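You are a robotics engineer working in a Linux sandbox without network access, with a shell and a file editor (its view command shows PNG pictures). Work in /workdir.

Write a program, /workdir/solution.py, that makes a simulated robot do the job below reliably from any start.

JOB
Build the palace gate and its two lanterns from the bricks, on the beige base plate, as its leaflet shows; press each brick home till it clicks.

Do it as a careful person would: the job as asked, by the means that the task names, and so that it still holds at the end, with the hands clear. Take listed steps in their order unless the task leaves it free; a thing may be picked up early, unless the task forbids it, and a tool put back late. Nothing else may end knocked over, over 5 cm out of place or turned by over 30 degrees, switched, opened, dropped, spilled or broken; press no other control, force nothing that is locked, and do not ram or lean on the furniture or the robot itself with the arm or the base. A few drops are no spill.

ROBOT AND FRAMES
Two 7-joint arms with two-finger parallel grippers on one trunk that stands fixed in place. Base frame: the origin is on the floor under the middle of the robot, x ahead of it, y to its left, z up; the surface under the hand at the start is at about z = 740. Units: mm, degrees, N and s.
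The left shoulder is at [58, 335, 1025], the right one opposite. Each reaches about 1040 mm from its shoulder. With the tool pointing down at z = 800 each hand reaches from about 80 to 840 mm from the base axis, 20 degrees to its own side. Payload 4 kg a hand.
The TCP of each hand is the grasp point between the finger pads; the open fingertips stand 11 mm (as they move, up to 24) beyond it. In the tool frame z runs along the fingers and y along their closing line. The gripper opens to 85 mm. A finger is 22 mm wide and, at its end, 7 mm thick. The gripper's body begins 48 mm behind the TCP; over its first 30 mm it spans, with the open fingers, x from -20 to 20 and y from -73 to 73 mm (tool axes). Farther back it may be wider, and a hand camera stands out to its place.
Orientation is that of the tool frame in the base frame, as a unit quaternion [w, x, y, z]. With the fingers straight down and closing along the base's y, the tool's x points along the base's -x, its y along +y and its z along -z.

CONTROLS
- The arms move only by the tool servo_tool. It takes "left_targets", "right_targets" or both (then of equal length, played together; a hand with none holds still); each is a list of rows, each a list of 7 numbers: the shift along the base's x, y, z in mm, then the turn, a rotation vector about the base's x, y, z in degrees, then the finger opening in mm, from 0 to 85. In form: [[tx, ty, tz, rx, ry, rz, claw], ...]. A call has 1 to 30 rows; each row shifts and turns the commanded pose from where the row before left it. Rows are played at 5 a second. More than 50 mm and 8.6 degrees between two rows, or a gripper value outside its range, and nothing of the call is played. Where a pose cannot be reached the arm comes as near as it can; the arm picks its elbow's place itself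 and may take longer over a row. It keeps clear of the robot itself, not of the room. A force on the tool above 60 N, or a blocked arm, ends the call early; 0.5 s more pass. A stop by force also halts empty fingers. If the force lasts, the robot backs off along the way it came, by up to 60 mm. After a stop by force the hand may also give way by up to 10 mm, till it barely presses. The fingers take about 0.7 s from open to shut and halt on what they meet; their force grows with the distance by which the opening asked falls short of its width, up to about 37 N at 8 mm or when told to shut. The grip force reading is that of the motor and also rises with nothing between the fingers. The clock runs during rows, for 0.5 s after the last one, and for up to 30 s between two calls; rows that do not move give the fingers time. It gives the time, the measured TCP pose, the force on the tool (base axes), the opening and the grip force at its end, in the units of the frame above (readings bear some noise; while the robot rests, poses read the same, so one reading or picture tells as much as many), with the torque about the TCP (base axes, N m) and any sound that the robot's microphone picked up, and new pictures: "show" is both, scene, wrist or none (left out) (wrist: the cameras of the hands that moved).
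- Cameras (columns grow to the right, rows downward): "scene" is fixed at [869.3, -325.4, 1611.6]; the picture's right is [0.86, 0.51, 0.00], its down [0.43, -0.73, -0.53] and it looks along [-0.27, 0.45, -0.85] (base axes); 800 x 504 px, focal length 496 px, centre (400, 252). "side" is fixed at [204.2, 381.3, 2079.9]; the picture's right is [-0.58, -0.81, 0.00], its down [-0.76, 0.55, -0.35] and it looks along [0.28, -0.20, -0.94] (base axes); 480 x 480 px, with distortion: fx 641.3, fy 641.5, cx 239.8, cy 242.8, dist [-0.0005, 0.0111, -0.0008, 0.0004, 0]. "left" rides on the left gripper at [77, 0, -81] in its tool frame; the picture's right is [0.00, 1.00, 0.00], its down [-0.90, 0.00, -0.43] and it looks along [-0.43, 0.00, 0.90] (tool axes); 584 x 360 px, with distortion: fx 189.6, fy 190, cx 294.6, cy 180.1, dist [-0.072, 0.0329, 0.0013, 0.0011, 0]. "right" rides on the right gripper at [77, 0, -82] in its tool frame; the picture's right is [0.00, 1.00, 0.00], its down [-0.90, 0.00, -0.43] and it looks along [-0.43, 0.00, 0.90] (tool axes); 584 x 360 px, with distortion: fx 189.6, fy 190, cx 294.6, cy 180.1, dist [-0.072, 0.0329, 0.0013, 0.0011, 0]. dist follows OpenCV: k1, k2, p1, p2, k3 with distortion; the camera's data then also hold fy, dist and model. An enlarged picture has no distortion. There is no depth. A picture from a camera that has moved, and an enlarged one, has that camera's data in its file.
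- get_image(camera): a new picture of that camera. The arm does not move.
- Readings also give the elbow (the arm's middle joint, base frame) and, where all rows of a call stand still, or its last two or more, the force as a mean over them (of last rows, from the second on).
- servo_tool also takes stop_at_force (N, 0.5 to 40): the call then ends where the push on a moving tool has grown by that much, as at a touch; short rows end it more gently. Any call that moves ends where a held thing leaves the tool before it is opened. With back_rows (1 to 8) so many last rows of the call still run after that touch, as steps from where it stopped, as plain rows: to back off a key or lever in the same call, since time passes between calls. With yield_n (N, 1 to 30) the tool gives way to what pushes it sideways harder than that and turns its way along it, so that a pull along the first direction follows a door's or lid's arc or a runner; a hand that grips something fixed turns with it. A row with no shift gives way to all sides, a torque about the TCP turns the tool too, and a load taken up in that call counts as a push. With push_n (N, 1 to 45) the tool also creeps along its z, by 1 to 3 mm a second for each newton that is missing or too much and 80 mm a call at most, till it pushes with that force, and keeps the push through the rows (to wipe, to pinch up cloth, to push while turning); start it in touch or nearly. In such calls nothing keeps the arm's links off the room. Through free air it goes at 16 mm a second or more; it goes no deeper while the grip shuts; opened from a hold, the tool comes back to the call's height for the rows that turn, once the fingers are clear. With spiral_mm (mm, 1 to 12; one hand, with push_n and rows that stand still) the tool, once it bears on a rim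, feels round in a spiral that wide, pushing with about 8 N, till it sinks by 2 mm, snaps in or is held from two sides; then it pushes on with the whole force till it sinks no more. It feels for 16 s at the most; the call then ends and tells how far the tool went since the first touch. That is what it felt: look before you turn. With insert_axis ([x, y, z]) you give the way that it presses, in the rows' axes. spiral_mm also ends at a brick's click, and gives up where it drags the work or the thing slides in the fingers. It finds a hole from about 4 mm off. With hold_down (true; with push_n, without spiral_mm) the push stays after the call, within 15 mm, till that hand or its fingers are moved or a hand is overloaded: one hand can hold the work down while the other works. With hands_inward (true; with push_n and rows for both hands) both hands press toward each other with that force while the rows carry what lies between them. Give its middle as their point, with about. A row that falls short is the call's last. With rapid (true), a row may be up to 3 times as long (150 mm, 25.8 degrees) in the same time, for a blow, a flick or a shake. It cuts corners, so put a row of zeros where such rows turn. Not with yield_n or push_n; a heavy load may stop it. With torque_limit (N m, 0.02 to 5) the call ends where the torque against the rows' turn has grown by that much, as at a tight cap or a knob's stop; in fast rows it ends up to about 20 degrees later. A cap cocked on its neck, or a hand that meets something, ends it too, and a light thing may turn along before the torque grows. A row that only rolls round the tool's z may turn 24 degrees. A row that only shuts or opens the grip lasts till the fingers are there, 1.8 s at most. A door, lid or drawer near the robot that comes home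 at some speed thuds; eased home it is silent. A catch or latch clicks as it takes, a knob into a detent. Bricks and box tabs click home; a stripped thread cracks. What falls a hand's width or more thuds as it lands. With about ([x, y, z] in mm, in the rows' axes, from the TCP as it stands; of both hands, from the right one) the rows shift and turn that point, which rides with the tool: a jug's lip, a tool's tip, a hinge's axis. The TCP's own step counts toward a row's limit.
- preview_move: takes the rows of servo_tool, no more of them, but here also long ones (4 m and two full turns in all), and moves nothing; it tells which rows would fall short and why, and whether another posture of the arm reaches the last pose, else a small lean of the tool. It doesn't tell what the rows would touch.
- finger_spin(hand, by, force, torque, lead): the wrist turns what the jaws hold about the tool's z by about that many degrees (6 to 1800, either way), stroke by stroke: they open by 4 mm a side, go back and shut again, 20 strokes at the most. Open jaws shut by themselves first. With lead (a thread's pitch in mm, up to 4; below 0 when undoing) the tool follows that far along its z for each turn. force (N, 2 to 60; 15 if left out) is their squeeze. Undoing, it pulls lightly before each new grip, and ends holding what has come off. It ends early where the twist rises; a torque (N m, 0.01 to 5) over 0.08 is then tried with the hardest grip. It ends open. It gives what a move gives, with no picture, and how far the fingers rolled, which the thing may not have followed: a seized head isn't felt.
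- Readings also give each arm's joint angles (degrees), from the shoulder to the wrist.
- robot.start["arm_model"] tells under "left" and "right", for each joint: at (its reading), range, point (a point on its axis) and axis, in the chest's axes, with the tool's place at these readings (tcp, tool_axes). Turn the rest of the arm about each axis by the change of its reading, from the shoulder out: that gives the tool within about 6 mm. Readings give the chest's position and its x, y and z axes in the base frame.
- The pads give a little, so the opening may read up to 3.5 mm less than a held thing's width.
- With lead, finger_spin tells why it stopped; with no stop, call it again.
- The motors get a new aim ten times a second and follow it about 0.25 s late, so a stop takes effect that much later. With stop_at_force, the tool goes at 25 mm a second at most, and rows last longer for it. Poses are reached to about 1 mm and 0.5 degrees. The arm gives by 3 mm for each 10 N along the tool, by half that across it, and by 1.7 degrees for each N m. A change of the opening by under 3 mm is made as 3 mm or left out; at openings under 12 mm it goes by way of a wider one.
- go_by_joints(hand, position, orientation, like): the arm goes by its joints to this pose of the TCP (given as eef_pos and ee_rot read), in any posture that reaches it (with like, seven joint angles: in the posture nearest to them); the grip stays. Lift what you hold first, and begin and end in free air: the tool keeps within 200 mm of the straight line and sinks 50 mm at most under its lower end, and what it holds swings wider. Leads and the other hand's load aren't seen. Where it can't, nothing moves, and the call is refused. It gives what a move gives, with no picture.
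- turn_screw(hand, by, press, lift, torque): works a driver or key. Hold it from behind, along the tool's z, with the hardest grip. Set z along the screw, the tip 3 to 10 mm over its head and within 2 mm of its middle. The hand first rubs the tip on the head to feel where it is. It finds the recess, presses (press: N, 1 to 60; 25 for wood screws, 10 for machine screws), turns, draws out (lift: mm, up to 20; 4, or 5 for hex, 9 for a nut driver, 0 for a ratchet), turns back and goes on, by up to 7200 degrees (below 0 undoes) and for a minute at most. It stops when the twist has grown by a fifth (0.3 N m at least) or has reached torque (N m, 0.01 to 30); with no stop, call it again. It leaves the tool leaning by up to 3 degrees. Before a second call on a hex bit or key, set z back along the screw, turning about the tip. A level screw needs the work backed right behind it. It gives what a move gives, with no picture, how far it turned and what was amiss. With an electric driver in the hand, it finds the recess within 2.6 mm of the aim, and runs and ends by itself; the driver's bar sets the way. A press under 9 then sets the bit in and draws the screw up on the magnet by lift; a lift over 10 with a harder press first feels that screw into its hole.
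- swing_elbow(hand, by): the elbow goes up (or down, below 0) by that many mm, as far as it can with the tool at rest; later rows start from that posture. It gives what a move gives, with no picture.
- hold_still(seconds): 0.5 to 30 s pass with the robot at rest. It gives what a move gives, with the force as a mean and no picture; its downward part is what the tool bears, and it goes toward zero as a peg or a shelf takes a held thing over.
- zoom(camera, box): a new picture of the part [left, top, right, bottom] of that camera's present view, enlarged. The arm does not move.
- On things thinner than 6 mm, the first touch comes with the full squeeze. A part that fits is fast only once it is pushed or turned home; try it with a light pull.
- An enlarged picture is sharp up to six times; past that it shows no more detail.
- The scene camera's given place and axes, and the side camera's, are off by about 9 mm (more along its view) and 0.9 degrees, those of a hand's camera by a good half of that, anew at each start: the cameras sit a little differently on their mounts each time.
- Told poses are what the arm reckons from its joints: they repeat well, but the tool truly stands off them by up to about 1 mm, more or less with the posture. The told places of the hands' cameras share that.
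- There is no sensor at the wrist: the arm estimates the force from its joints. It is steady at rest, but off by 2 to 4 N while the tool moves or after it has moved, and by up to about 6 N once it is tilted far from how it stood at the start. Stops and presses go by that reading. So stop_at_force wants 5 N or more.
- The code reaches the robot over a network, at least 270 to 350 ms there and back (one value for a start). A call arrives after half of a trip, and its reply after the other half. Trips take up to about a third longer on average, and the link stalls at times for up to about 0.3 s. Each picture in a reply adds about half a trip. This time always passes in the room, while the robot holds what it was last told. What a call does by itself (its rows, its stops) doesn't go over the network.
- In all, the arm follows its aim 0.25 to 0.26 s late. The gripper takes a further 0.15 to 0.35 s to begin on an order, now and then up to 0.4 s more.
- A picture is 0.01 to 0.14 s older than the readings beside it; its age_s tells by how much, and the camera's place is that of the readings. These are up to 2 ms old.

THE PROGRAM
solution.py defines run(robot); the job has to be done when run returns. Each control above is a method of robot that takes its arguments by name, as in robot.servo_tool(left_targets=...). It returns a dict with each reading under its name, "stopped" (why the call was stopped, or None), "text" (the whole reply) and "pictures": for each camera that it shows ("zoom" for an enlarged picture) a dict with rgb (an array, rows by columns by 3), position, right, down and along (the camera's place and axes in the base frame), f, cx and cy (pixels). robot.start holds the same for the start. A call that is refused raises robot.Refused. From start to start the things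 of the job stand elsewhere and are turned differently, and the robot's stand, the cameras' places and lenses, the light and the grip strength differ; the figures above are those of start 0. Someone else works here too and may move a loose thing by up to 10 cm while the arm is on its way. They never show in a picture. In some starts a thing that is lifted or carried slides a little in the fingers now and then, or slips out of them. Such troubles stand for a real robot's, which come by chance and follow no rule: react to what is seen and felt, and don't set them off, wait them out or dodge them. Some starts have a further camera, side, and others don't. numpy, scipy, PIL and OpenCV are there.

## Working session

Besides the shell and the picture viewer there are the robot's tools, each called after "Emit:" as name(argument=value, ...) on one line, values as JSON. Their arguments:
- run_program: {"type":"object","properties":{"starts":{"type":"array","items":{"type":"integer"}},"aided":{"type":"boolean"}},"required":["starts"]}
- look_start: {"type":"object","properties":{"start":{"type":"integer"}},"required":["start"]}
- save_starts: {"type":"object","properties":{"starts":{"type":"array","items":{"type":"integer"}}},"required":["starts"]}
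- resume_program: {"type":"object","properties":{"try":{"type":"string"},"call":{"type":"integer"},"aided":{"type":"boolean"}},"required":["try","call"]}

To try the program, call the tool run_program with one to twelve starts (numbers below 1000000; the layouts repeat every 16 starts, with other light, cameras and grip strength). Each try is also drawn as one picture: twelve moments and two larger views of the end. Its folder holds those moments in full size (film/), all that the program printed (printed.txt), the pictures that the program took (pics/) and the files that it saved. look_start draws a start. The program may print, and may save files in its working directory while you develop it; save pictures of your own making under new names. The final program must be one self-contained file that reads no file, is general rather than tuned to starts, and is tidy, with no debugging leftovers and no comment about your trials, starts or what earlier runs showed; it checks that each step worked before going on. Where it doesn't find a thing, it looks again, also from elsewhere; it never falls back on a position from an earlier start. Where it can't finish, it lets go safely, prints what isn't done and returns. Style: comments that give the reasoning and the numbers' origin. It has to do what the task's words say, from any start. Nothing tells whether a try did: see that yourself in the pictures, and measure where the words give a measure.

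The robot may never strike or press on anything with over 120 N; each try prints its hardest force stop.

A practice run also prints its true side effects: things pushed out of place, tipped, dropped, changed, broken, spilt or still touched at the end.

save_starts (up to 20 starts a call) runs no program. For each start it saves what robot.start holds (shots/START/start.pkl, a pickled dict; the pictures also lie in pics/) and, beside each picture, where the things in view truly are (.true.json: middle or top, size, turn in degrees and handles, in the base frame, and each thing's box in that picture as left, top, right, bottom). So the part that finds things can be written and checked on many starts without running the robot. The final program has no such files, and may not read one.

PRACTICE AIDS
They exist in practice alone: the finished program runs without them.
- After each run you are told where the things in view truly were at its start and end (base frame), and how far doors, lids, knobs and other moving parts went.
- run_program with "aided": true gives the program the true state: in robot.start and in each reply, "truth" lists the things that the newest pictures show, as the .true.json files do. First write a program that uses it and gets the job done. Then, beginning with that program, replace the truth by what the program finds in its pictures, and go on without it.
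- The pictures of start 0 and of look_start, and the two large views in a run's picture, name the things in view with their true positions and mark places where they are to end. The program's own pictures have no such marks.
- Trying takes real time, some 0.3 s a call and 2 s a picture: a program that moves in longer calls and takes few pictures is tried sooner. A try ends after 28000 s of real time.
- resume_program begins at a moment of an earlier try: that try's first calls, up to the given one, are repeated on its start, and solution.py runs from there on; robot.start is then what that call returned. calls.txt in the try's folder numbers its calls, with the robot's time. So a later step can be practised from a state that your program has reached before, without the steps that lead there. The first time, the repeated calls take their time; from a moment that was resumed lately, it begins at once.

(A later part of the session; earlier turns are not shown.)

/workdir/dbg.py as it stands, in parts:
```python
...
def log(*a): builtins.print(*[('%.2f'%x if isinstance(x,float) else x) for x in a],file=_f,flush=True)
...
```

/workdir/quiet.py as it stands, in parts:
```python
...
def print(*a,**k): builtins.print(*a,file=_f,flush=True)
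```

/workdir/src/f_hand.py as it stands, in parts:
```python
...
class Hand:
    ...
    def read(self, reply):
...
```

Emit:
run_program(starts=[6,10,3,1,2,4,5,7])

```text
start 6: the program ran to its end; ended at 1008 s after 561 calls; force stops 0; side effects: none; picture: runs/015_start6/film.png
truly, at the start (base frame, mm): beige base plate middle [542.0, 28.0, 745.0], turned 139.0 degrees; grey two-by-three brick middle [690.0, -337.0, 752.0], turned 62.0 degrees; grey two-by-three brick middle [788.0, 144.0, 752.0], turned -48.0 degrees; red two-by-two brick middle [520.0, -188.0, 752.0], turned -78.0 degrees; red two-by-two brick middle [610.0, -171.0, 752.0], turned -100.0 degrees; teal two-by-six brick middle [586.0, 413.0, 752.0], turned 110.0 degrees; black two-by-three sloped brick middle [428.0, -261.0, 752.0], turned -57.0 degrees; yellow two-by-two brick middle [663.0, -110.0, 752.0], turned -125.0 degrees; black two-by-three sloped brick middle [433.0, 414.0, 752.0], turned 44.0 degrees; red two-by-two brick middle [443.0, 177.0, 752.0], turned 100.0 degrees; red two-by-two brick middle [608.0, -291.0, 752.0], turned -91.0 degrees; teal two-by-four brick middle [668.0, 353.0, 752.0], turned -96.0 degrees; black two-by-three sloped brick middle [720.0, 87.0, 752.0], turned -95.0 degrees; black two-by-three sloped brick middle [567.0, 221.0, 752.0], turned -118.0 degrees; yellow round brick middle [497.0, -325.0, 752.0], turned -37.0 degrees; white round brick middle [800.0, 331.0, 752.0], turned 30.0 degrees
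truly, at the end (base frame, mm): beige base plate middle [513.0, 22.0, 745.0], turned 138.0 degrees; grey two-by-three brick middle [521.0, -28.0, 758.0], turned 138.0 degrees; grey two-by-three brick middle [462.0, 26.0, 758.0], turned -42.0 degrees; red two-by-two brick middle [468.0, 20.0, 777.0], turned -43.0 degrees; red two-by-two brick middle [503.0, -12.0, 835.0], turned -43.0 degrees; teal two-by-six brick middle [492.0, -1.0, 797.0], turned 138.0 degrees; black two-by-three sloped brick middle [521.0, -28.0, 816.0], turned -42.0 degrees; yellow two-by-two brick middle [492.0, -1.0, 816.0], turned -132.0 degrees; black two-by-three sloped brick middle [474.0, 15.0, 873.0], turned 138.0 degrees; red two-by-two brick middle [515.0, -23.0, 777.0], turned 48.0 degrees; red two-by-two brick middle [480.0, 9.0, 835.0], turned -42.0 degrees; teal two-by-four brick middle [492.0, -1.0, 854.0], turned 137.0 degrees; black two-by-three sloped brick middle [509.0, -18.0, 873.0], turned -43.0 degrees; black two-by-three sloped brick middle [462.0, 26.0, 816.0], turned 138.0 degrees; yellow round brick middle [492.0, -1.0, 893.0], turned -43.0 degrees; white round brick middle [498.0, 101.0, 758.0], turned -43.0 degrees

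start 10: the program ran to its end; ended at 1081 s after 626 calls; force stops 0; side effects: none; picture: runs/015_start10/film.png
truly, at the start (base frame, mm): beige base plate middle [588.0, -9.0, 745.0], turned -59.0 degrees; grey two-by-three brick middle [505.0, -388.0, 752.0], turned -154.0 degrees; grey two-by-three brick middle [516.0, 144.0, 752.0], turned 95.0 degrees; red two-by-two brick middle [357.0, -103.0, 752.0], turned -72.0 degrees; red two-by-two brick middle [568.0, -186.0, 752.0], turned -93.0 degrees; teal two-by-six brick middle [556.0, 414.0, 752.0], turned 110.0 degrees; black two-by-three sloped brick middle [427.0, -108.0, 752.0], turned 25.0 degrees; yellow two-by-two brick middle [514.0, -290.0, 752.0], turned -105.0 degrees; black two-by-three sloped brick middle [386.0, -17.0, 752.0], turned 119.0 degrees; red two-by-two brick middle [371.0, 273.0, 752.0], turned 97.0 degrees; red two-by-two brick middle [396.0, -296.0, 752.0], turned -102.0 degrees; teal two-by-four brick middle [459.0, 254.0, 752.0], turned -106.0 degrees; black two-by-three sloped brick middle [382.0, 340.0, 752.0], turned -172.0 degrees; black two-by-three sloped brick middle [643.0, 324.0, 752.0], turned -82.0 degrees; yellow round brick middle [636.0, -151.0, 752.0], turned 112.0 degrees; white round brick middle [378.0, 177.0, 752.0], turned 164.0 degrees
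truly, at the end (base frame, mm): beige base plate middle [554.0, -15.0, 745.0], turned -59.0 degrees; grey two-by-three brick middle [506.0, 3.0, 758.0], turned -59.0 degrees; grey two-by-three brick middle [547.0, -66.0, 758.0], turned 121.0 degrees; red two-by-two brick middle [510.0, -4.0, 777.0], turned -59.0 degrees; red two-by-two brick middle [543.0, -59.0, 777.0], turned -59.0 degrees; teal two-by-six brick middle [526.0, -32.0, 797.0], turned 121.0 degrees; black two-by-three sloped brick middle [547.0, -66.0, 816.0], turned -59.0 degrees; yellow two-by-two brick middle [526.0, -32.0, 816.0], turned -59.0 degrees; black two-by-three sloped brick middle [506.0, 3.0, 816.0], turned 121.0 degrees; red two-by-two brick middle [518.0, -18.0, 835.0], turned 31.0 degrees; red two-by-two brick middle [535.0, -45.0, 835.0], turned -59.0 degrees; teal two-by-four brick middle [526.0, -32.0, 854.0], turned -59.0 degrees; black two-by-three sloped brick middle [514.0, -11.0, 873.0], turned 121.0 degrees; black two-by-three sloped brick middle [539.0, -52.0, 873.0], turned -59.0 degrees; yellow round brick middle [526.0, -32.0, 893.0], turned 121.0 degrees; white round brick middle [562.0, 64.0, 758.0], turned -149.0 degrees

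start 3: the program ran to its end; ended at 990 s after 583 calls; force stops 0; side effects: none; picture: runs/015_start3/film.png
truly, at the start (base frame, mm): beige base plate middle [527.0, 78.0, 745.0], turned 103.0 degrees; grey two-by-three brick middle [479.0, -53.0, 752.0], turned 176.0 degrees; grey two-by-three brick middle [782.0, 397.0, 752.0], turned -129.0 degrees; red two-by-two brick middle [412.0, -73.0, 752.0], turned -85.0 degrees; red two-by-two brick middle [557.0, -138.0, 752.0], turned -96.0 degrees; teal two-by-six brick middle [521.0, 416.0, 752.0], turned 74.0 degrees; black two-by-three sloped brick middle [659.0, -78.0, 752.0], turned -178.0 degrees; yellow two-by-two brick middle [461.0, -160.0, 752.0], turned -110.0 degrees; black two-by-three sloped brick middle [444.0, 356.0, 752.0], turned 98.0 degrees; red two-by-two brick middle [389.0, 255.0, 752.0], turned 72.0 degrees; red two-by-two brick middle [590.0, -200.0, 752.0], turned -89.0 degrees; teal two-by-four brick middle [466.0, 280.0, 752.0], turned -77.0 degrees; black two-by-three sloped brick middle [400.0, 162.0, 752.0], turned -64.0 degrees; black two-by-three sloped brick middle [677.0, 298.0, 752.0], turned -93.0 degrees; yellow round brick middle [667.0, 75.0, 752.0], turned -96.0 degrees; white round brick middle [317.0, 352.0, 752.0], turned -30.0 degrees
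truly, at the end (base frame, mm): beige base plate middle [497.0, 75.0, 745.0], turned 101.0 degrees; grey two-by-three brick middle [473.0, 29.0, 758.0], turned -79.0 degrees; grey two-by-three brick middle [457.0, 108.0, 758.0], turned -79.0 degrees; red two-by-two brick middle [471.0, 37.0, 777.0], turned -79.0 degrees; red two-by-two brick middle [468.0, 53.0, 835.0], turned -79.0 degrees; teal two-by-six brick middle [465.0, 68.0, 797.0], turned 101.0 degrees; black two-by-three sloped brick middle [461.0, 92.0, 873.0], turned 101.0 degrees; yellow two-by-two brick middle [465.0, 69.0, 816.0], turned -79.0 degrees; black two-by-three sloped brick middle [457.0, 108.0, 816.0], turned 101.0 degrees; red two-by-two brick middle [459.0, 100.0, 777.0], turned 11.0 degrees; red two-by-two brick middle [462.0, 84.0, 835.0], turned -79.0 degrees; teal two-by-four brick middle [465.0, 69.0, 854.0], turned -79.0 degrees; black two-by-three sloped brick middle [473.0, 29.0, 816.0], turned -79.0 degrees; black two-by-three sloped brick middle [470.0, 45.0, 873.0], turned -79.0 degrees; yellow round brick middle [466.0, 69.0, 893.0], turned -79.0 degrees; white round brick middle [531.0, 147.0, 758.0], turned -79.0 degrees

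start 1: the program ran to its end; ended at 1180 s after 705 calls; force stops 0; side effects: none; picture: runs/015_start1/film.png
truly, at the start (base frame, mm): beige base plate middle [696.0, -33.0, 745.0], turned 157.0 degrees; grey two-by-three brick middle [451.0, -25.0, 752.0], turned 55.0 degrees; grey two-by-three brick middle [673.0, 123.0, 752.0], turned 127.0 degrees; red two-by-two brick middle [488.0, -154.0, 752.0], turned -100.0 degrees; red two-by-two brick middle [537.0, -41.0, 752.0], turned -51.0 degrees; teal two-by-six brick middle [675.0, 417.0, 752.0], turned 110.0 degrees; black two-by-three sloped brick middle [791.0, -211.0, 752.0], turned 97.0 degrees; yellow two-by-two brick middle [564.0, -209.0, 752.0], turned -62.0 degrees; black two-by-three sloped brick middle [759.0, 368.0, 752.0], turned 50.0 degrees; red two-by-two brick middle [561.0, 331.0, 752.0], turned 87.0 degrees; red two-by-two brick middle [662.0, -188.0, 752.0], turned -103.0 degrees; teal two-by-four brick middle [533.0, 193.0, 752.0], turned -92.0 degrees; black two-by-three sloped brick middle [750.0, 192.0, 752.0], turned 71.0 degrees; black two-by-three sloped brick middle [605.0, 113.0, 752.0], turned 96.0 degrees; yellow round brick middle [597.0, -292.0, 752.0], turned -135.0 degrees; white round brick middle [783.0, 268.0, 752.0], turned 151.0 degrees
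truly, at the end (base frame, mm): beige base plate middle [658.0, -34.0, 745.0], turned 159.0 degrees; grey two-by-three brick middle [707.0, -19.0, 758.0], turned 159.0 degrees; grey two-by-three brick middle [632.0, 10.0, 758.0], turned 159.0 degrees; red two-by-two brick middle [699.0, -16.0, 777.0], turned -111.0 degrees; red two-by-two brick middle [639.0, 8.0, 777.0], turned -21.0 degrees; teal two-by-six brick middle [669.0, -4.0, 797.0], turned -21.0 degrees; black two-by-three sloped brick middle [692.0, -13.0, 873.0], turned -21.0 degrees; yellow two-by-two brick middle [669.0, -4.0, 816.0], turned -21.0 degrees; black two-by-three sloped brick middle [706.0, -19.0, 816.0], turned -21.0 degrees; red two-by-two brick middle [654.0, 2.0, 835.0], turned 69.0 degrees; red two-by-two brick middle [684.0, -10.0, 835.0], turned -111.0 degrees; teal two-by-four brick middle [669.0, -4.0, 854.0], turned 159.0 degrees; black two-by-three sloped brick middle [647.0, 5.0, 873.0], turned 159.0 degrees; black two-by-three sloped brick middle [632.0, 10.0, 816.0], turned 159.0 degrees; yellow round brick middle [669.0, -4.0, 893.0], turned -111.0 degrees; white round brick middle [700.0, -102.0, 758.0], turned 69.0 degrees

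start 2: the program ran to its end; ended at 1141 s after 639 calls; force stops 0; side effects: none; picture: runs/015_start2/film.png
truly, at the start (base frame, mm): beige base plate middle [605.0, 16.0, 745.0], turned 79.0 degrees; grey two-by-three brick middle [461.0, -56.0, 752.0], turned 158.0 degrees; grey two-by-three brick middle [438.0, 336.0, 752.0], turned 41.0 degrees; red two-by-two brick middle [546.0, -145.0, 752.0], turned -108.0 degrees; red two-by-two brick middle [651.0, -116.0, 752.0], turned -127.0 degrees; teal two-by-six brick middle [751.0, 252.0, 752.0], turned 96.0 degrees; black two-by-three sloped brick middle [499.0, -311.0, 752.0], turned -138.0 degrees; yellow two-by-two brick middle [667.0, -252.0, 752.0], turned -116.0 degrees; black two-by-three sloped brick middle [449.0, 87.0, 752.0], turned 150.0 degrees; red two-by-two brick middle [456.0, 237.0, 752.0], turned 95.0 degrees; red two-by-two brick middle [438.0, -156.0, 752.0], turned -67.0 degrees; teal two-by-four brick middle [561.0, 262.0, 752.0], turned -124.0 degrees; black two-by-three sloped brick middle [525.0, 181.0, 752.0], turned -30.0 degrees; black two-by-three sloped brick middle [708.0, 156.0, 752.0], turned 43.0 degrees; yellow round brick middle [773.0, -82.0, 752.0], turned 1.0 degrees; white round brick middle [736.0, 410.0, 752.0], turned -65.0 degrees
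truly, at the end (base frame, mm): beige base plate middle [580.0, 11.0, 745.0], turned 78.0 degrees; grey two-by-three brick middle [540.0, -21.0, 758.0], turned 78.0 degrees; grey two-by-three brick middle [558.0, 57.0, 758.0], turned 78.0 degrees; red two-by-two brick middle [542.0, -13.0, 777.0], turned -102.0 degrees; red two-by-two brick middle [545.0, 2.0, 835.0], turned -102.0 degrees; teal two-by-six brick middle [549.0, 18.0, 796.0], turned 78.0 degrees; black two-by-three sloped brick middle [554.0, 42.0, 873.0], turned 77.0 degrees; yellow two-by-two brick middle [549.0, 18.0, 816.0], turned -102.0 degrees; black two-by-three sloped brick middle [557.0, 57.0, 816.0], turned 78.0 degrees; red two-by-two brick middle [552.0, 34.0, 835.0], turned 78.0 degrees; red two-by-two brick middle [556.0, 49.0, 777.0], turned -12.0 degrees; teal two-by-four brick middle [549.0, 18.0, 854.0], turned -102.0 degrees; black two-by-three sloped brick middle [540.0, -21.0, 816.0], turned -102.0 degrees; black two-by-three sloped brick middle [543.0, -5.0, 873.0], turned -102.0 degrees; yellow round brick middle [548.0, 18.0, 893.0], turned 77.0 degrees; white round brick middle [613.0, -62.0, 758.0], turned -12.0 degrees

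start 4: the program ran to its end; ended at 985 s after 554 calls; force stops 0; side effects: none; picture: runs/015_start4/film.png
truly, at the start (base frame, mm): beige base plate middle [660.0, 67.0, 745.0], turned 3.0 degrees; grey two-by-three brick middle [715.0, -81.0, 752.0], turned 161.0 degrees; grey two-by-three brick middle [495.0, 145.0, 752.0], turned -30.0 degrees; red two-by-two brick middle [436.0, -139.0, 752.0], turned -108.0 degrees; red two-by-two brick middle [538.0, -182.0, 752.0], turned -62.0 degrees; teal two-by-six brick middle [634.0, 421.0, 752.0], turned 87.0 degrees; black two-by-three sloped brick middle [478.0, -13.0, 752.0], turned 113.0 degrees; yellow two-by-two brick middle [527.0, -120.0, 752.0], turned -87.0 degrees; black two-by-three sloped brick middle [454.0, 333.0, 752.0], turned -47.0 degrees; red two-by-two brick middle [504.0, 238.0, 752.0], turned 102.0 degrees; red two-by-two brick middle [612.0, -315.0, 752.0], turned -117.0 degrees; teal two-by-four brick middle [561.0, 257.0, 752.0], turned -83.0 degrees; black two-by-three sloped brick middle [437.0, 231.0, 752.0], turned 147.0 degrees; black two-by-three sloped brick middle [747.0, 307.0, 752.0], turned 76.0 degrees; yellow round brick middle [448.0, -293.0, 752.0], turned -9.0 degrees; white round brick middle [521.0, 328.0, 752.0], turned -55.0 degrees
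truly, at the end (base frame, mm): beige base plate middle [628.0, 64.0, 745.0], turned 2.0 degrees; grey two-by-three brick middle [589.0, 31.0, 758.0], turned -178.0 degrees; grey two-by-three brick middle [669.0, 33.0, 758.0], turned 2.0 degrees; red two-by-two brick middle [661.0, 33.0, 777.0], turned -88.0 degrees; red two-by-two brick middle [645.0, 32.0, 835.0], turned 2.0 degrees; teal two-by-six brick middle [629.0, 32.0, 797.0], turned 2.0 degrees; black two-by-three sloped brick middle [589.0, 31.0, 816.0], turned -178.0 degrees; yellow two-by-two brick middle [629.0, 32.0, 816.0], turned -88.0 degrees; black two-by-three sloped brick middle [653.0, 32.0, 873.0], turned 2.0 degrees; red two-by-two brick middle [597.0, 31.0, 777.0], turned 92.0 degrees; red two-by-two brick middle [613.0, 31.0, 835.0], turned -88.0 degrees; teal two-by-four brick middle [629.0, 32.0, 854.0], turned -178.0 degrees; black two-by-three sloped brick middle [605.0, 31.0, 873.0], turned -178.0 degrees; black two-by-three sloped brick middle [669.0, 33.0, 816.0], turned 2.0 degrees; yellow round brick middle [629.0, 32.0, 893.0], turned 2.0 degrees; white round brick middle [691.0, 113.0, 758.0], turned 2.0 degrees

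start 5: the program ran to its end; ended at 518 s after 317 calls; force stops 0; side effects: none; picture: runs/015_start5/film.png
truly, at the start (base frame, mm): beige base plate middle [636.0, 105.0, 745.0], turned 71.0 degrees; grey two-by-three brick middle [430.0, -135.0, 752.0], turned -120.0 degrees; grey two-by-three brick middle [560.0, 369.0, 752.0], turned -141.0 degrees; red two-by-two brick middle [591.0, -36.0, 752.0], turned -113.0 degrees; red two-by-two brick middle [672.0, -50.0, 752.0], turned -86.0 degrees; teal two-by-six brick middle [696.0, 446.0, 752.0], turned 108.0 degrees; black two-by-three sloped brick middle [508.0, -54.0, 752.0], turned -105.0 degrees; yellow two-by-two brick middle [699.0, -158.0, 752.0], turned -53.0 degrees; black two-by-three sloped brick middle [436.0, 319.0, 752.0], turned 3.0 degrees; red two-by-two brick middle [487.0, 257.0, 752.0], turned 69.0 degrees; red two-by-two brick middle [497.0, -118.0, 752.0], turned -107.0 degrees; teal two-by-four brick middle [627.0, 365.0, 752.0], turned -88.0 degrees; black two-by-three sloped brick middle [791.0, 90.0, 752.0], turned -155.0 degrees; black two-by-three sloped brick middle [769.0, 421.0, 752.0], turned -8.0 degrees; yellow round brick middle [506.0, 13.0, 752.0], turned 129.0 degrees; white round brick middle [738.0, 272.0, 752.0], turned -44.0 degrees
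truly, at the end (base frame, mm): beige base plate middle [622.0, 98.0, 745.0], turned 69.0 degrees; grey two-by-three brick middle [578.0, 72.0, 758.0], turned -111.0 degrees; grey two-by-three brick middle [606.0, 146.0, 758.0], turned -111.0 degrees; red two-by-two brick middle [581.0, 79.0, 777.0], turned -111.0 degrees; red two-by-two brick middle [597.0, 124.0, 835.0], turned -21.0 degrees; teal two-by-six brick middle [592.0, 109.0, 797.0], turned 69.0 degrees; black two-by-three sloped brick middle [508.0, -54.0, 752.0], turned -105.0 degrees; yellow two-by-two brick middle [592.0, 109.0, 816.0], turned -21.0 degrees; black two-by-three sloped brick middle [436.0, 319.0, 752.0], turned 3.0 degrees; red two-by-two brick middle [603.0, 139.0, 777.0], turned 69.0 degrees; red two-by-two brick middle [586.0, 94.0, 835.0], turned -111.0 degrees; teal two-by-four brick middle [592.0, 109.0, 854.0], turned -111.0 degrees; black two-by-three sloped brick middle [606.0, 147.0, 816.0], turned 69.0 degrees; black two-by-three sloped brick middle [578.0, 72.0, 816.0], turned -111.0 degrees; yellow round brick middle [506.0, 13.0, 752.0], turned 129.0 degrees; white round brick middle [738.0, 272.0, 752.0], turned -44.0 degrees
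Not finished, 11 bricks are home: no loose black slope is known

start 7: the program ran to its end; ended at 1019 s after 589 calls; force stops 0; side effects: none; picture: runs/015_start7/film.png
truly, at the start (base frame, mm): beige base plate middle [661.0, -18.0, 745.0], turned 11.0 degrees; grey two-by-three brick middle [497.0, 78.0, 752.0], turned -161.0 degrees; grey two-by-three brick middle [474.0, 341.0, 752.0], turned 122.0 degrees; red two-by-two brick middle [563.0, -167.0, 752.0], turned -112.0 degrees; red two-by-two brick middle [534.0, -94.0, 752.0], turned -91.0 degrees; teal two-by-six brick middle [770.0, 289.0, 752.0], turned 81.0 degrees; black two-by-three sloped brick middle [439.0, -28.0, 752.0], turned 83.0 degrees; yellow two-by-two brick middle [648.0, -135.0, 752.0], turned -55.0 degrees; black two-by-three sloped brick middle [594.0, 442.0, 752.0], turned -83.0 degrees; red two-by-two brick middle [460.0, 266.0, 752.0], turned 86.0 degrees; red two-by-two brick middle [429.0, -232.0, 752.0], turned -72.0 degrees; teal two-by-four brick middle [624.0, 311.0, 752.0], turned -66.0 degrees; black two-by-three sloped brick middle [702.0, 171.0, 752.0], turned 22.0 degrees; black two-by-three sloped brick middle [435.0, 164.0, 752.0], turned 153.0 degrees; yellow round brick middle [551.0, 149.0, 752.0], turned -25.0 degrees; white round brick middle [528.0, 214.0, 752.0], turned 4.0 degrees
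truly, at the end (base frame, mm): beige base plate middle [634.0, -23.0, 745.0], turned 13.0 degrees; grey two-by-three brick middle [680.0, -45.0, 758.0], turned -167.0 degrees; grey two-by-three brick middle [602.0, -63.0, 758.0], turned 13.0 degrees; red two-by-two brick middle [610.0, -61.0, 777.0], turned -77.0 degrees; red two-by-two brick middle [672.0, -47.0, 777.0], turned -77.0 degrees; teal two-by-six brick middle [641.0, -54.0, 797.0], turned 13.0 degrees; black two-by-three sloped brick middle [680.0, -45.0, 816.0], turned 13.0 degrees; yellow two-by-two brick middle [641.0, -54.0, 816.0], turned 13.0 degrees; black two-by-three sloped brick middle [618.0, -59.0, 873.0], turned -167.0 degrees; red two-by-two brick middle [626.0, -57.0, 835.0], turned 103.0 degrees; red two-by-two brick middle [657.0, -50.0, 835.0], turned -77.0 degrees; teal two-by-four brick middle [641.0, -54.0, 854.0], turned -167.0 degrees; black two-by-three sloped brick middle [665.0, -48.0, 873.0], turned 13.0 degrees; black two-by-three sloped brick middle [602.0, -63.0, 816.0], turned -167.0 degrees; yellow round brick middle [641.0, -54.0, 893.0], turned -77.0 degrees; white round brick middle [686.0, 39.0, 758.0], turned 13.0 degrees
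```

```bash
cd /workdir && cp -r src src_015
cat > st.py <<'E'
import sys,re,glob
for d in sorted(glob.glob(f'runs/{sys.argv[1]}_*')):
    L=open(d+'/log.txt').read().splitlines(); o=[]; cur=''
    for l in L:
        if l.startswith('PLAN'): o.append(cur); w=l.split(); cur=w[1]+('' if 'final' in l else 'r')+':'
        elif l.startswith('LANDED'): cur+='L'
        elif l.startswith('   P '): last=l.split()[1]
        elif l.startswith('PUSHED'): cur+=last+('' if 'clicks 1' in l else 'x' if 'clicks 0' in l else 'cc'); grip=l.split()[-1]
        elif l.startswith('ONTOP'): cur+='T'+last
        elif l.startswith('SETBACK'): cur+=' <%s>'%l.split(' ',2)[2][:45]
    print(d[9:],'grip',grip,' '.join(o+[cur]))
E
python3 st.py 015
```

```text
start1 grip 29.50  0:L19 1:L19 2:L12 3:L12 4: <the teal 2x6 slipped out> 4:L25xT24 5:L12 6:L19 7:LL12 8:L12 9:L12 10: <the teal 2x4 slipped out> 10:L25 11:L19 12r: 12:LLLLL12 13:LL12 14: <the white round sits badly in the fingers> 14:L19 15r: 15: <the white round is not where it was> 15:L12 16:L12 17r: 17:L12 18:L12 19:L12
start10 grip 43.60  0:L32 1:L19 2:L19 3:L25xLLLL <the red 2x2 would not go onto its studs> 3:L19 4:L25 5:L12 6:L19 7:L32 8:L25 9:L12 10:L32xT24T18 11:L32 12:L32 13:L19 14:LL12 15:L12 16:L32 17:L12 18:L12 19:L12
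start2 grip 21.80  0:L19 1:L19 2:L12 3:L19 4:L19xT30 5:L19xL12 6:LLL19 7: <the brick met something on the way down> 7:L19 8: <the red 2x2 is not where it was> 8:LL19cc 9:L19cc 10:L18xT30 11:L19 12: <the black slope is not where it was> 12:LLL19 13:L12 14:L12 15:L19 16:L12 17:L19 18:L12 19:L12
start3 grip 30.40  0:L19 1r: 1:L19 2:L19 3:L26 4:L26 5:L19 6:L27 7:L19 8:L26 9:L19 10: <the teal 2x4 slipped out> 10:L27 11:L26 12: <the black slope is not where it was> 12:L19 13:L19 14:L12 15:L19 16: <the orange 2x2 slipped out> 16:L12 17:L19 18:L19 19:L12
start4 grip 38.50  0:L19 1:L19 2:L12 3:L12 4:L25 5:L12 6:L12 7:L19 8:L12 9:L19 10:L25 11:L12 12:L19 13:L12 14:L19 15:L19 16:L12 17:L12 18:L12 19:L32xL19
start5 grip 29.90  0:L19 1:L19 2:L19 3:L12 4:L25 5:L12 6:L19 7:L25 8:L19 9:L19 10:L26 <no loose black slope is known>
start6 grip 22.20  0:L19 1:L19 2:L12 3:L19 4:L19xT24 5:L19 6:L19 7:L12 8:L19 9:L20 10:L19xT24 11:L19xT12 12:L19 13:L19 14:L12 15:L19 16:L12 17:L12 18:L12 19:L12
start7 grip 27.10  0:L17 1:L17 2: <the red 2x2 is not where it was> 2:L12 3:L12 4:L23 5:L12 6:L17 7:L17 8:L12 9:L12 10:L22xT18 11: <the black slope is not where it was> 11:L12 12:L12 13:LL12 14:L12 15:L17 16:L12 17:L12 18:L12 19:L12
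```

View /workdir/runs/015_start4/film.png

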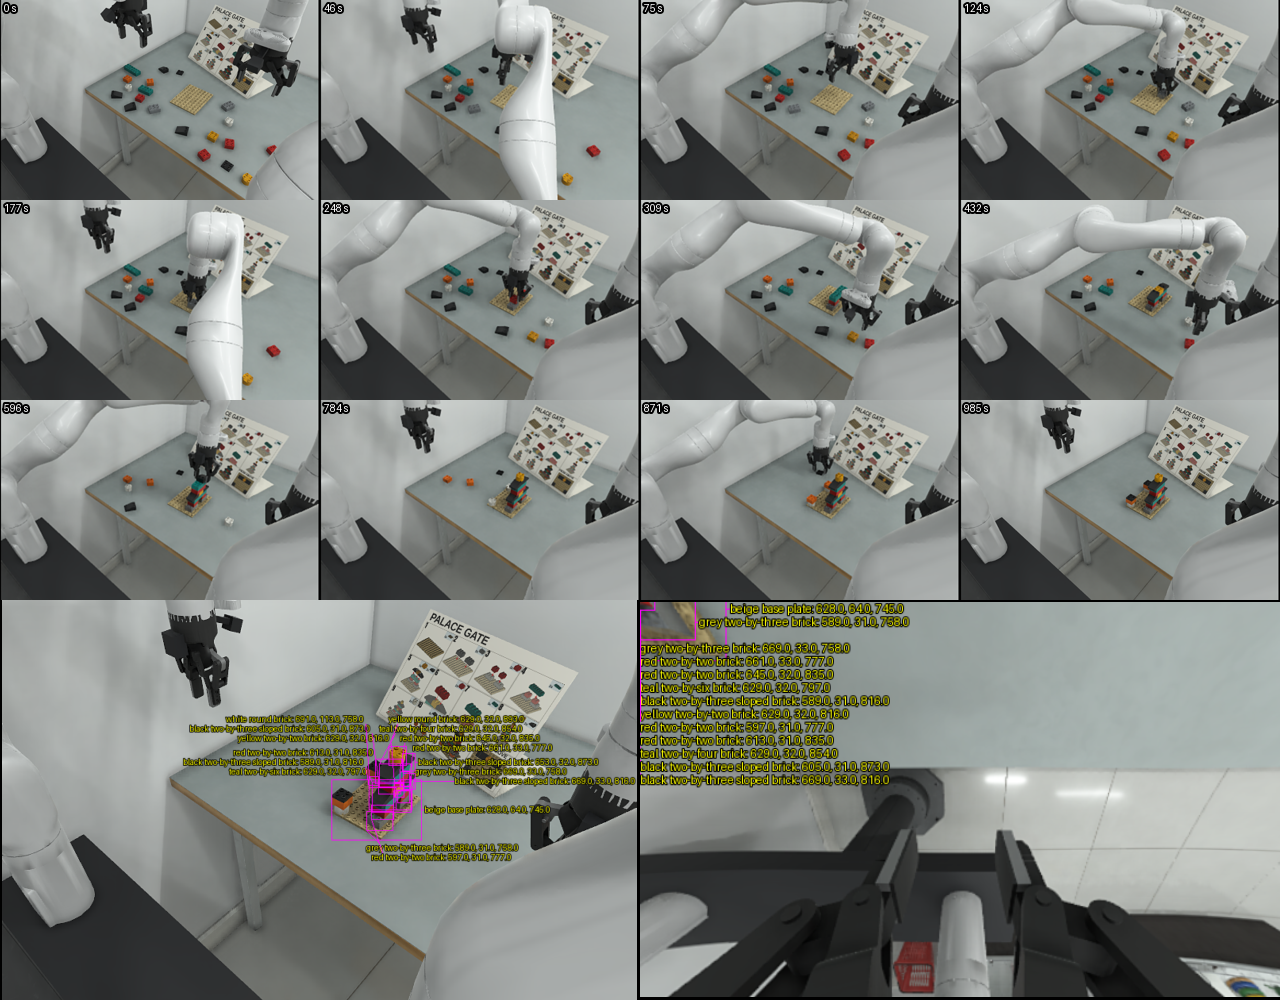

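```bash
cd /workdir && grep -h -o "'heard': '[^']*'" runs/015_*/log.txt | sort | uniq -c; sed -n '/^PLAN 8 /,/^PLAN 10 /p' runs/015_start2/log.txt | grep -vE "view|AIM|travel" | cut -c1-140 | grep -A14 LANDED | head -70
```

```text
    151 'heard': 'click'
      1 'heard': 'click, pop, click'
      1 'heard': 'pop'
      1 'heard': 'thud'
LANDED 8 2.40 moved [ 0.36  1.64 -8.53] miss [-5.36  2.64 -3.5 ] [-0.01 -0.3   0.02]
    r 570.50 [562.1   4.  853.4] F [0.1 1.9 4.8] T [-0.11, 0.15, -0.15] op 31.60 21.90 sw 2 
    r 571.50 [559.8   9.1 852.9] F [ 0.1 -0.9  0.7] T [0.23, 0.13, -0.15] op 31.60 22.00 sw 2 
    r 577.40 [559.9   7.9 852.2] F [-1.11  0.13  2.98] T [0.0, 0.08, -0.09] op 31.60 22.10 sw 2 
held 0.68 [-0.44  2.5  26.27] d [-0.05  0.17  0.12] [ 0.12  0.11 -0.12]
seat 0.76 0.81 [-0.92 -1.42 -0.17] [ 0.03  0.19 -0.05]
LANDED 8 2.80 moved [-1.87 -0.48 -2.68] miss [-0.42  0.4  -2.91] [-0.13  0.47 -0.01]
    r 580.50 [559.8   8.  849.4] F [1.81 2.57 9.85] T [-0.01, -0.04, -0.05] op 31.60 22.00 sw 2 
   P 12 2.8 [1.81 2.57 9.85] 0
    r 582.20 [559.7   7.9 849.2] F [-0.12  0.61 19.18] T [0.18, -0.3, -0.05] op 31.60 22.00 sw 2 {'heard': 'click, pop, click'}
   P 19 3.0 [-0.12  0.61 19.18] 2
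    r 583.70 [559.7   7.8 849.2] F [-0.33  0.75  3.68] T [0.14, -0.06, -0.04] op 31.60 21.50 sw 2 
PUSHED 8 red 2x2 3.0 clicks 2 grip 21.50
held 0.68 [-0.46  2.42 25.91] d [-0.01 -0.08 -0.36] [ 0.05 -0.06 -0.07]
seat 0.77 0.79 [-0.11  0.08  0.16] [ 0.01  0.2  -0.01]
HOME 8 red 2x2 [-0.38  0.28  0.08]
    r 586.90 [559.5   7.5 849.2] F [-0.57  0.   -0.39] T [0.15, -0.06, -0.09] op 42.00 0.10 sw 2 
    r 588.20 [559.4   7.8 877.3] F [-1.  -0.9 -1.2] T [0.16, -0.08, -0.01] op 42.00 0.10 sw 2 
PLAN 9 red 2x2 [456.13 238.12 749.6 ] left final lean 0 0 w 32 cost 10
    r 590.60 [ 532.5 -186.4  944. ] F [0.4 0.6 0. ] T [-0.01, 0.11, -0.04] op 42.00 0.10 sw 3 
    r 592.70 [ 419.9 -330.4 1010.5] F [-0.6 -0.5 -0.5] T [0.18, -0.12, -0.04] op 42.00 0.00 sw 1 
--
LANDED 9 2.40 moved [ 1.03  1.46 -2.95] miss [-0.06  0.11 -2.95] [ 0.19 -0.05 -0.19]
    l 625.20 [564.6  36.9 851.7] F [ 2.26 -2.34  9.16] T [0.09, -0.25, 0.16] op 32.00 21.60 sw 2 
   P 12 2.6 [ 2.26 -2.34  9.16] 0
    l 626.90 [564.6  36.9 851.2] F [ 1.03 -0.77 19.22] T [0.2, -0.08, 0.19] op 31.60 21.90 sw 2 {'heard': 'click'}
   P 19 3.1 [ 1.03 -0.77 19.22] 1
    l 628.30 [564.2  37.1 851.3] F [ 0.46 -0.83  3.95] T [0.03, -0.24, 0.05] op 31.60 21.50 sw 2 
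PUSHED 9 red 2x2 3.1 clicks 2 grip 21.50
held 0.62 [ 0.4   0.39 28.02] d [-0.07 -0.25  0.07] [-0.16  0.32  0.21]
seat 0.80 0.77 [-0.2   0.24  0.03] [ 0.02  0.08 -0.05]
HOME 9 red 2x2 [-0.13  0.29 -0.01]
    l 631.10 [564.   37.6 849.9] F [ 0.05 -0.72  2.08] T [0.18, -0.02, 0.09] op 41.60 0.00 sw 2 
    l 632.50 [563.9  37.  880.6] F [0.5 0.2 1.8] T [0.14, -0.11, -0.09] op 41.60 0.00 sw 2 
PLAN 10 teal 2x4 [560.95 262.86 749.6 ] left final lean 0 0 w 32 cost 7
```

```bash
cd /workdir && sed -n '/^PLAN 1 /,/^PLAN 3 /p' runs/015_start4/log.txt | grep -vE "view|travel" | cut -c1-130 | grep -B7 -A16 LANDED | head -70; grep -h "^survey" runs/015_start5/log.txt
```

```text
    r 167.80 [621.1  34.4 807. ] F [ 0.2  0.3 -0.5] T [-0.02, 0.13, -0.24] op 31.60 39.10 sw 3 
    r 169.60 [621.7  34.1 783.9] F [-0.4 -1.4  0.6] T [0.08, -0.12, -0.08] op 31.60 38.60 sw 2 
    r 170.70 [621.6  34.1 784. ] F [-0.5 -1.3  0.6] T [0.07, -0.13, -0.08] op 31.60 38.50 sw 2 
    r 176.50 [620.2  33.2 779.4] F [-0.53 -1.09  4.06] T [-0.06, 0.14, -0.13] op 31.60 38.70 sw 3 
    AIM [-0.69 -0.49  1.24] [ 0.   -0.08 -0.07]
held 0.68 [-1.65  1.13 29.6 ] d [ 0.56 -0.23 -1.14] [-0.04  0.31  0.04]
seat 0.79 0.54 [-0.99 -0.79  0.08] [ 0.01 -0.05 -0.13]
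LANDED 1 2.40 moved [-1.57  1.   -2.35] miss [-0.09  0.09 -3.36] [-0.13 -0.24  0.01]
    r 179.50 [620.1  33.2 779.1] F [ 1.85  0.2  12.58] T [-0.04, 0.1, -0.12] op 31.60 39.10 sw 3 
    AIM [ 2.8   1.9  10.02] [ 0.36 -0.78  0.  ]
   P 12 0.3 [ 1.85  0.2  12.58] 0
    r 181.20 [620.   33.1 776.4] F [ 3.1   1.13 17.01] T [-0.02, 0.08, -0.05] op 31.60 38.70 sw 2 {'heard': 'click'}
    AIM [ 4.43  2.87 13.35] [ 0.67 -0.98  0.  ]
   P 19 3.0 [ 3.1   1.13 17.01] 1
    r 182.70 [619.2  32.7 776.2] F [-0.11 -0.2   4.78] T [-0.11, 0.3, 0.02] op 31.60 38.80 sw 2 
    AIM [-0.31 -0.08  1.52] [-0.06  0.14  0.46]
PUSHED 1 grey 2x3 3.0 clicks 1 grip 38.80
held 0.73 [-1.99  1.21 29.67] d [-0.34  0.08  0.07] [ 0.09 -0.29  0.02]
seat 0.79 0.52 [-1.26 -0.43  0.1 ] [-0.   -0.07  0.45]
HOME 1 grey 2x3 [-0.27 -0.02 -0.07]
    r 185.50 [619.2  32.7 774. ] F [ 0.2  -0.11  1.66] T [-0.1, 0.06, 0.0] op 41.20 0.10 sw 2 
    r 186.80 [619.4  32.5 805.5] F [-0.2 -0.9 -1.6] T [-0.07, 0.0, -0.09] op 41.20 0.10 sw 2 
PLAN 2 red 2x2 [ 435.46 -141.17  749.6 ] left final lean 0 0 w 32 cost 12
    r 189.50 [ 576.1 -177.5  908.1] F [ 0.6  0.5 -0.4] T [-0.06, 0.17, -0.19] op 41.20 0.00 sw 2 
--
seat 0.77 0.59 [1.02 2.04 0.06] [ 0.05  0.03 -0.07]
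    l 212.30 [691.2  36.5 801.5] F [ 0.1  0.8 -0.5] T [0.02, -0.12, 0.09] op 31.60 38.70 sw 3 
    l 213.40 [691.1  36.4 800.7] F [0.3 0.6 0.2] T [0.07, -0.06, 0.08] op 31.60 39.00 sw 3 
    l 219.30 [689.6  36.4 796.8] F [-2.32  0.47  2.86] T [0.07, -0.13, 0.0] op 31.60 38.40 sw 3 
    AIM [-0.66 -0.99  2.36] [ 0.27 -0.07 -0.3 ]
held 0.64 [-0.31  0.13 28.02] d [0.21 0.01 0.16] [-0.01 -0.3   0.14]
seat 0.76 0.53 [-0.87 -0.11  0.31] [ 0.06  0.08 -0.46]
LANDED 2 2.40 moved [-1.56  0.51 -3.31] miss [-0.09  0.18 -2.95] [0.34 0.41 0.01]
    l 222.20 [689.1  36.5 793.9] F [2.85 0.3  7.15] T [0.06, 0.01, 0.06] op 31.60 39.00 sw 3 {'heard': 'click'}
    AIM [ 2.48 -1.32  7.96] [-0.29 -0.85 -0.  ]
   P 12 2.9 [2.85 0.3  7.15] 1
    l 223.70 [688.4  36.1 793.8] F [0.38 1.58 1.99] T [0.04, -0.14, 0.07] op 31.60 38.60 sw 3 
    AIM [-0.2  -0.64  1.71] [0.18 0.13 0.11]
PUSHED 2 red 2x2 2.9 clicks 1 grip 38.60
held 0.67 [ 0.01  0.14 28.09] d [0.32 0.01 0.07] [ 0.   -0.21  0.01]
seat 0.75 0.51 [-0.63 -0.12  0.34] [0.2  0.05 0.04]
HOME 2 red 2x2 [-0.24  0.31  0.1 ]
    l 226.40 [688.3  36.2 792.2] F [0.05 0.73 0.72] T [0.21, -0.21, -0.01] op 41.20 0.10 sw 3 
    l 227.70 [687.9  36.1 822.7] F [ 1.   0.2 -1.4] T [0.13, 0.05, 0.05] op 41.20 0.10 sw 4 
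PLAN 3 red 2x2 [503.25 238.45 749.6 ] left final lean 0 0 w 32 cost 7
survey [635.55 105.97] 70.79 [(array([872., 225.]), 2.0), (array([599., 546.]), -1.0)] 18 ['black cap', 'black cap', 'black slope', 'black slope', 'grey 2x3', 'grey 2x3', 'orange 2x2', 'orange 2x2', 'red 2x2', 'red 2x2', 'red 2x2', 'red 2x2', 'teal 2x4', 'teal 2x6', 'white round', 'white round', 'yellow 2x2', 'yellow round']
```

```bash
cd /workdir && ls && wc -l src/* && ls runs
```

```text
bundle.py
cm.py
data
dbg.py
e1.py
e2.py
e3.py
e4.py
exp_hyst.py
exp_press.py
exp_probe.py
explib.py
fake.py
hb.py
home.py
home2.py
home3.py
leaf.py
lib.py
mk.py
offs.py
pics
pm.py
quiet.py
runs
sheet.py
shots
show.py
solution.py
src
src_015
st.py
start0
t.py
t1.py
t2.py
t3.py
t4.py
t5.py
t6.py
t7.py
t8.py
t9.py
tr.py
v
  207 src/a_parts.py
  253 src/b_edges.py
  235 src/c_find.py
  232 src/d_arm.py
   85 src/e_plan.py
  139 src/f_hand.py
  526 src/g_job.py
 1677 total
002_start14
003_start14
004_start14
006_start13
007_start0
008_start0
009_start1
009_start14
009_start8
009_start9
010_start0
010_start10
010_start11
010_start12
010_start13
010_start15
010_start2
010_start3
010_start4
010_start5
010_start6
010_start7
011_start6
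012_start10
012_start6
013_start6
014_start10
014_start3
014_start6
015_start1
015_start10
015_start2
015_start3
015_start4
015_start5
015_start6
015_start7
```

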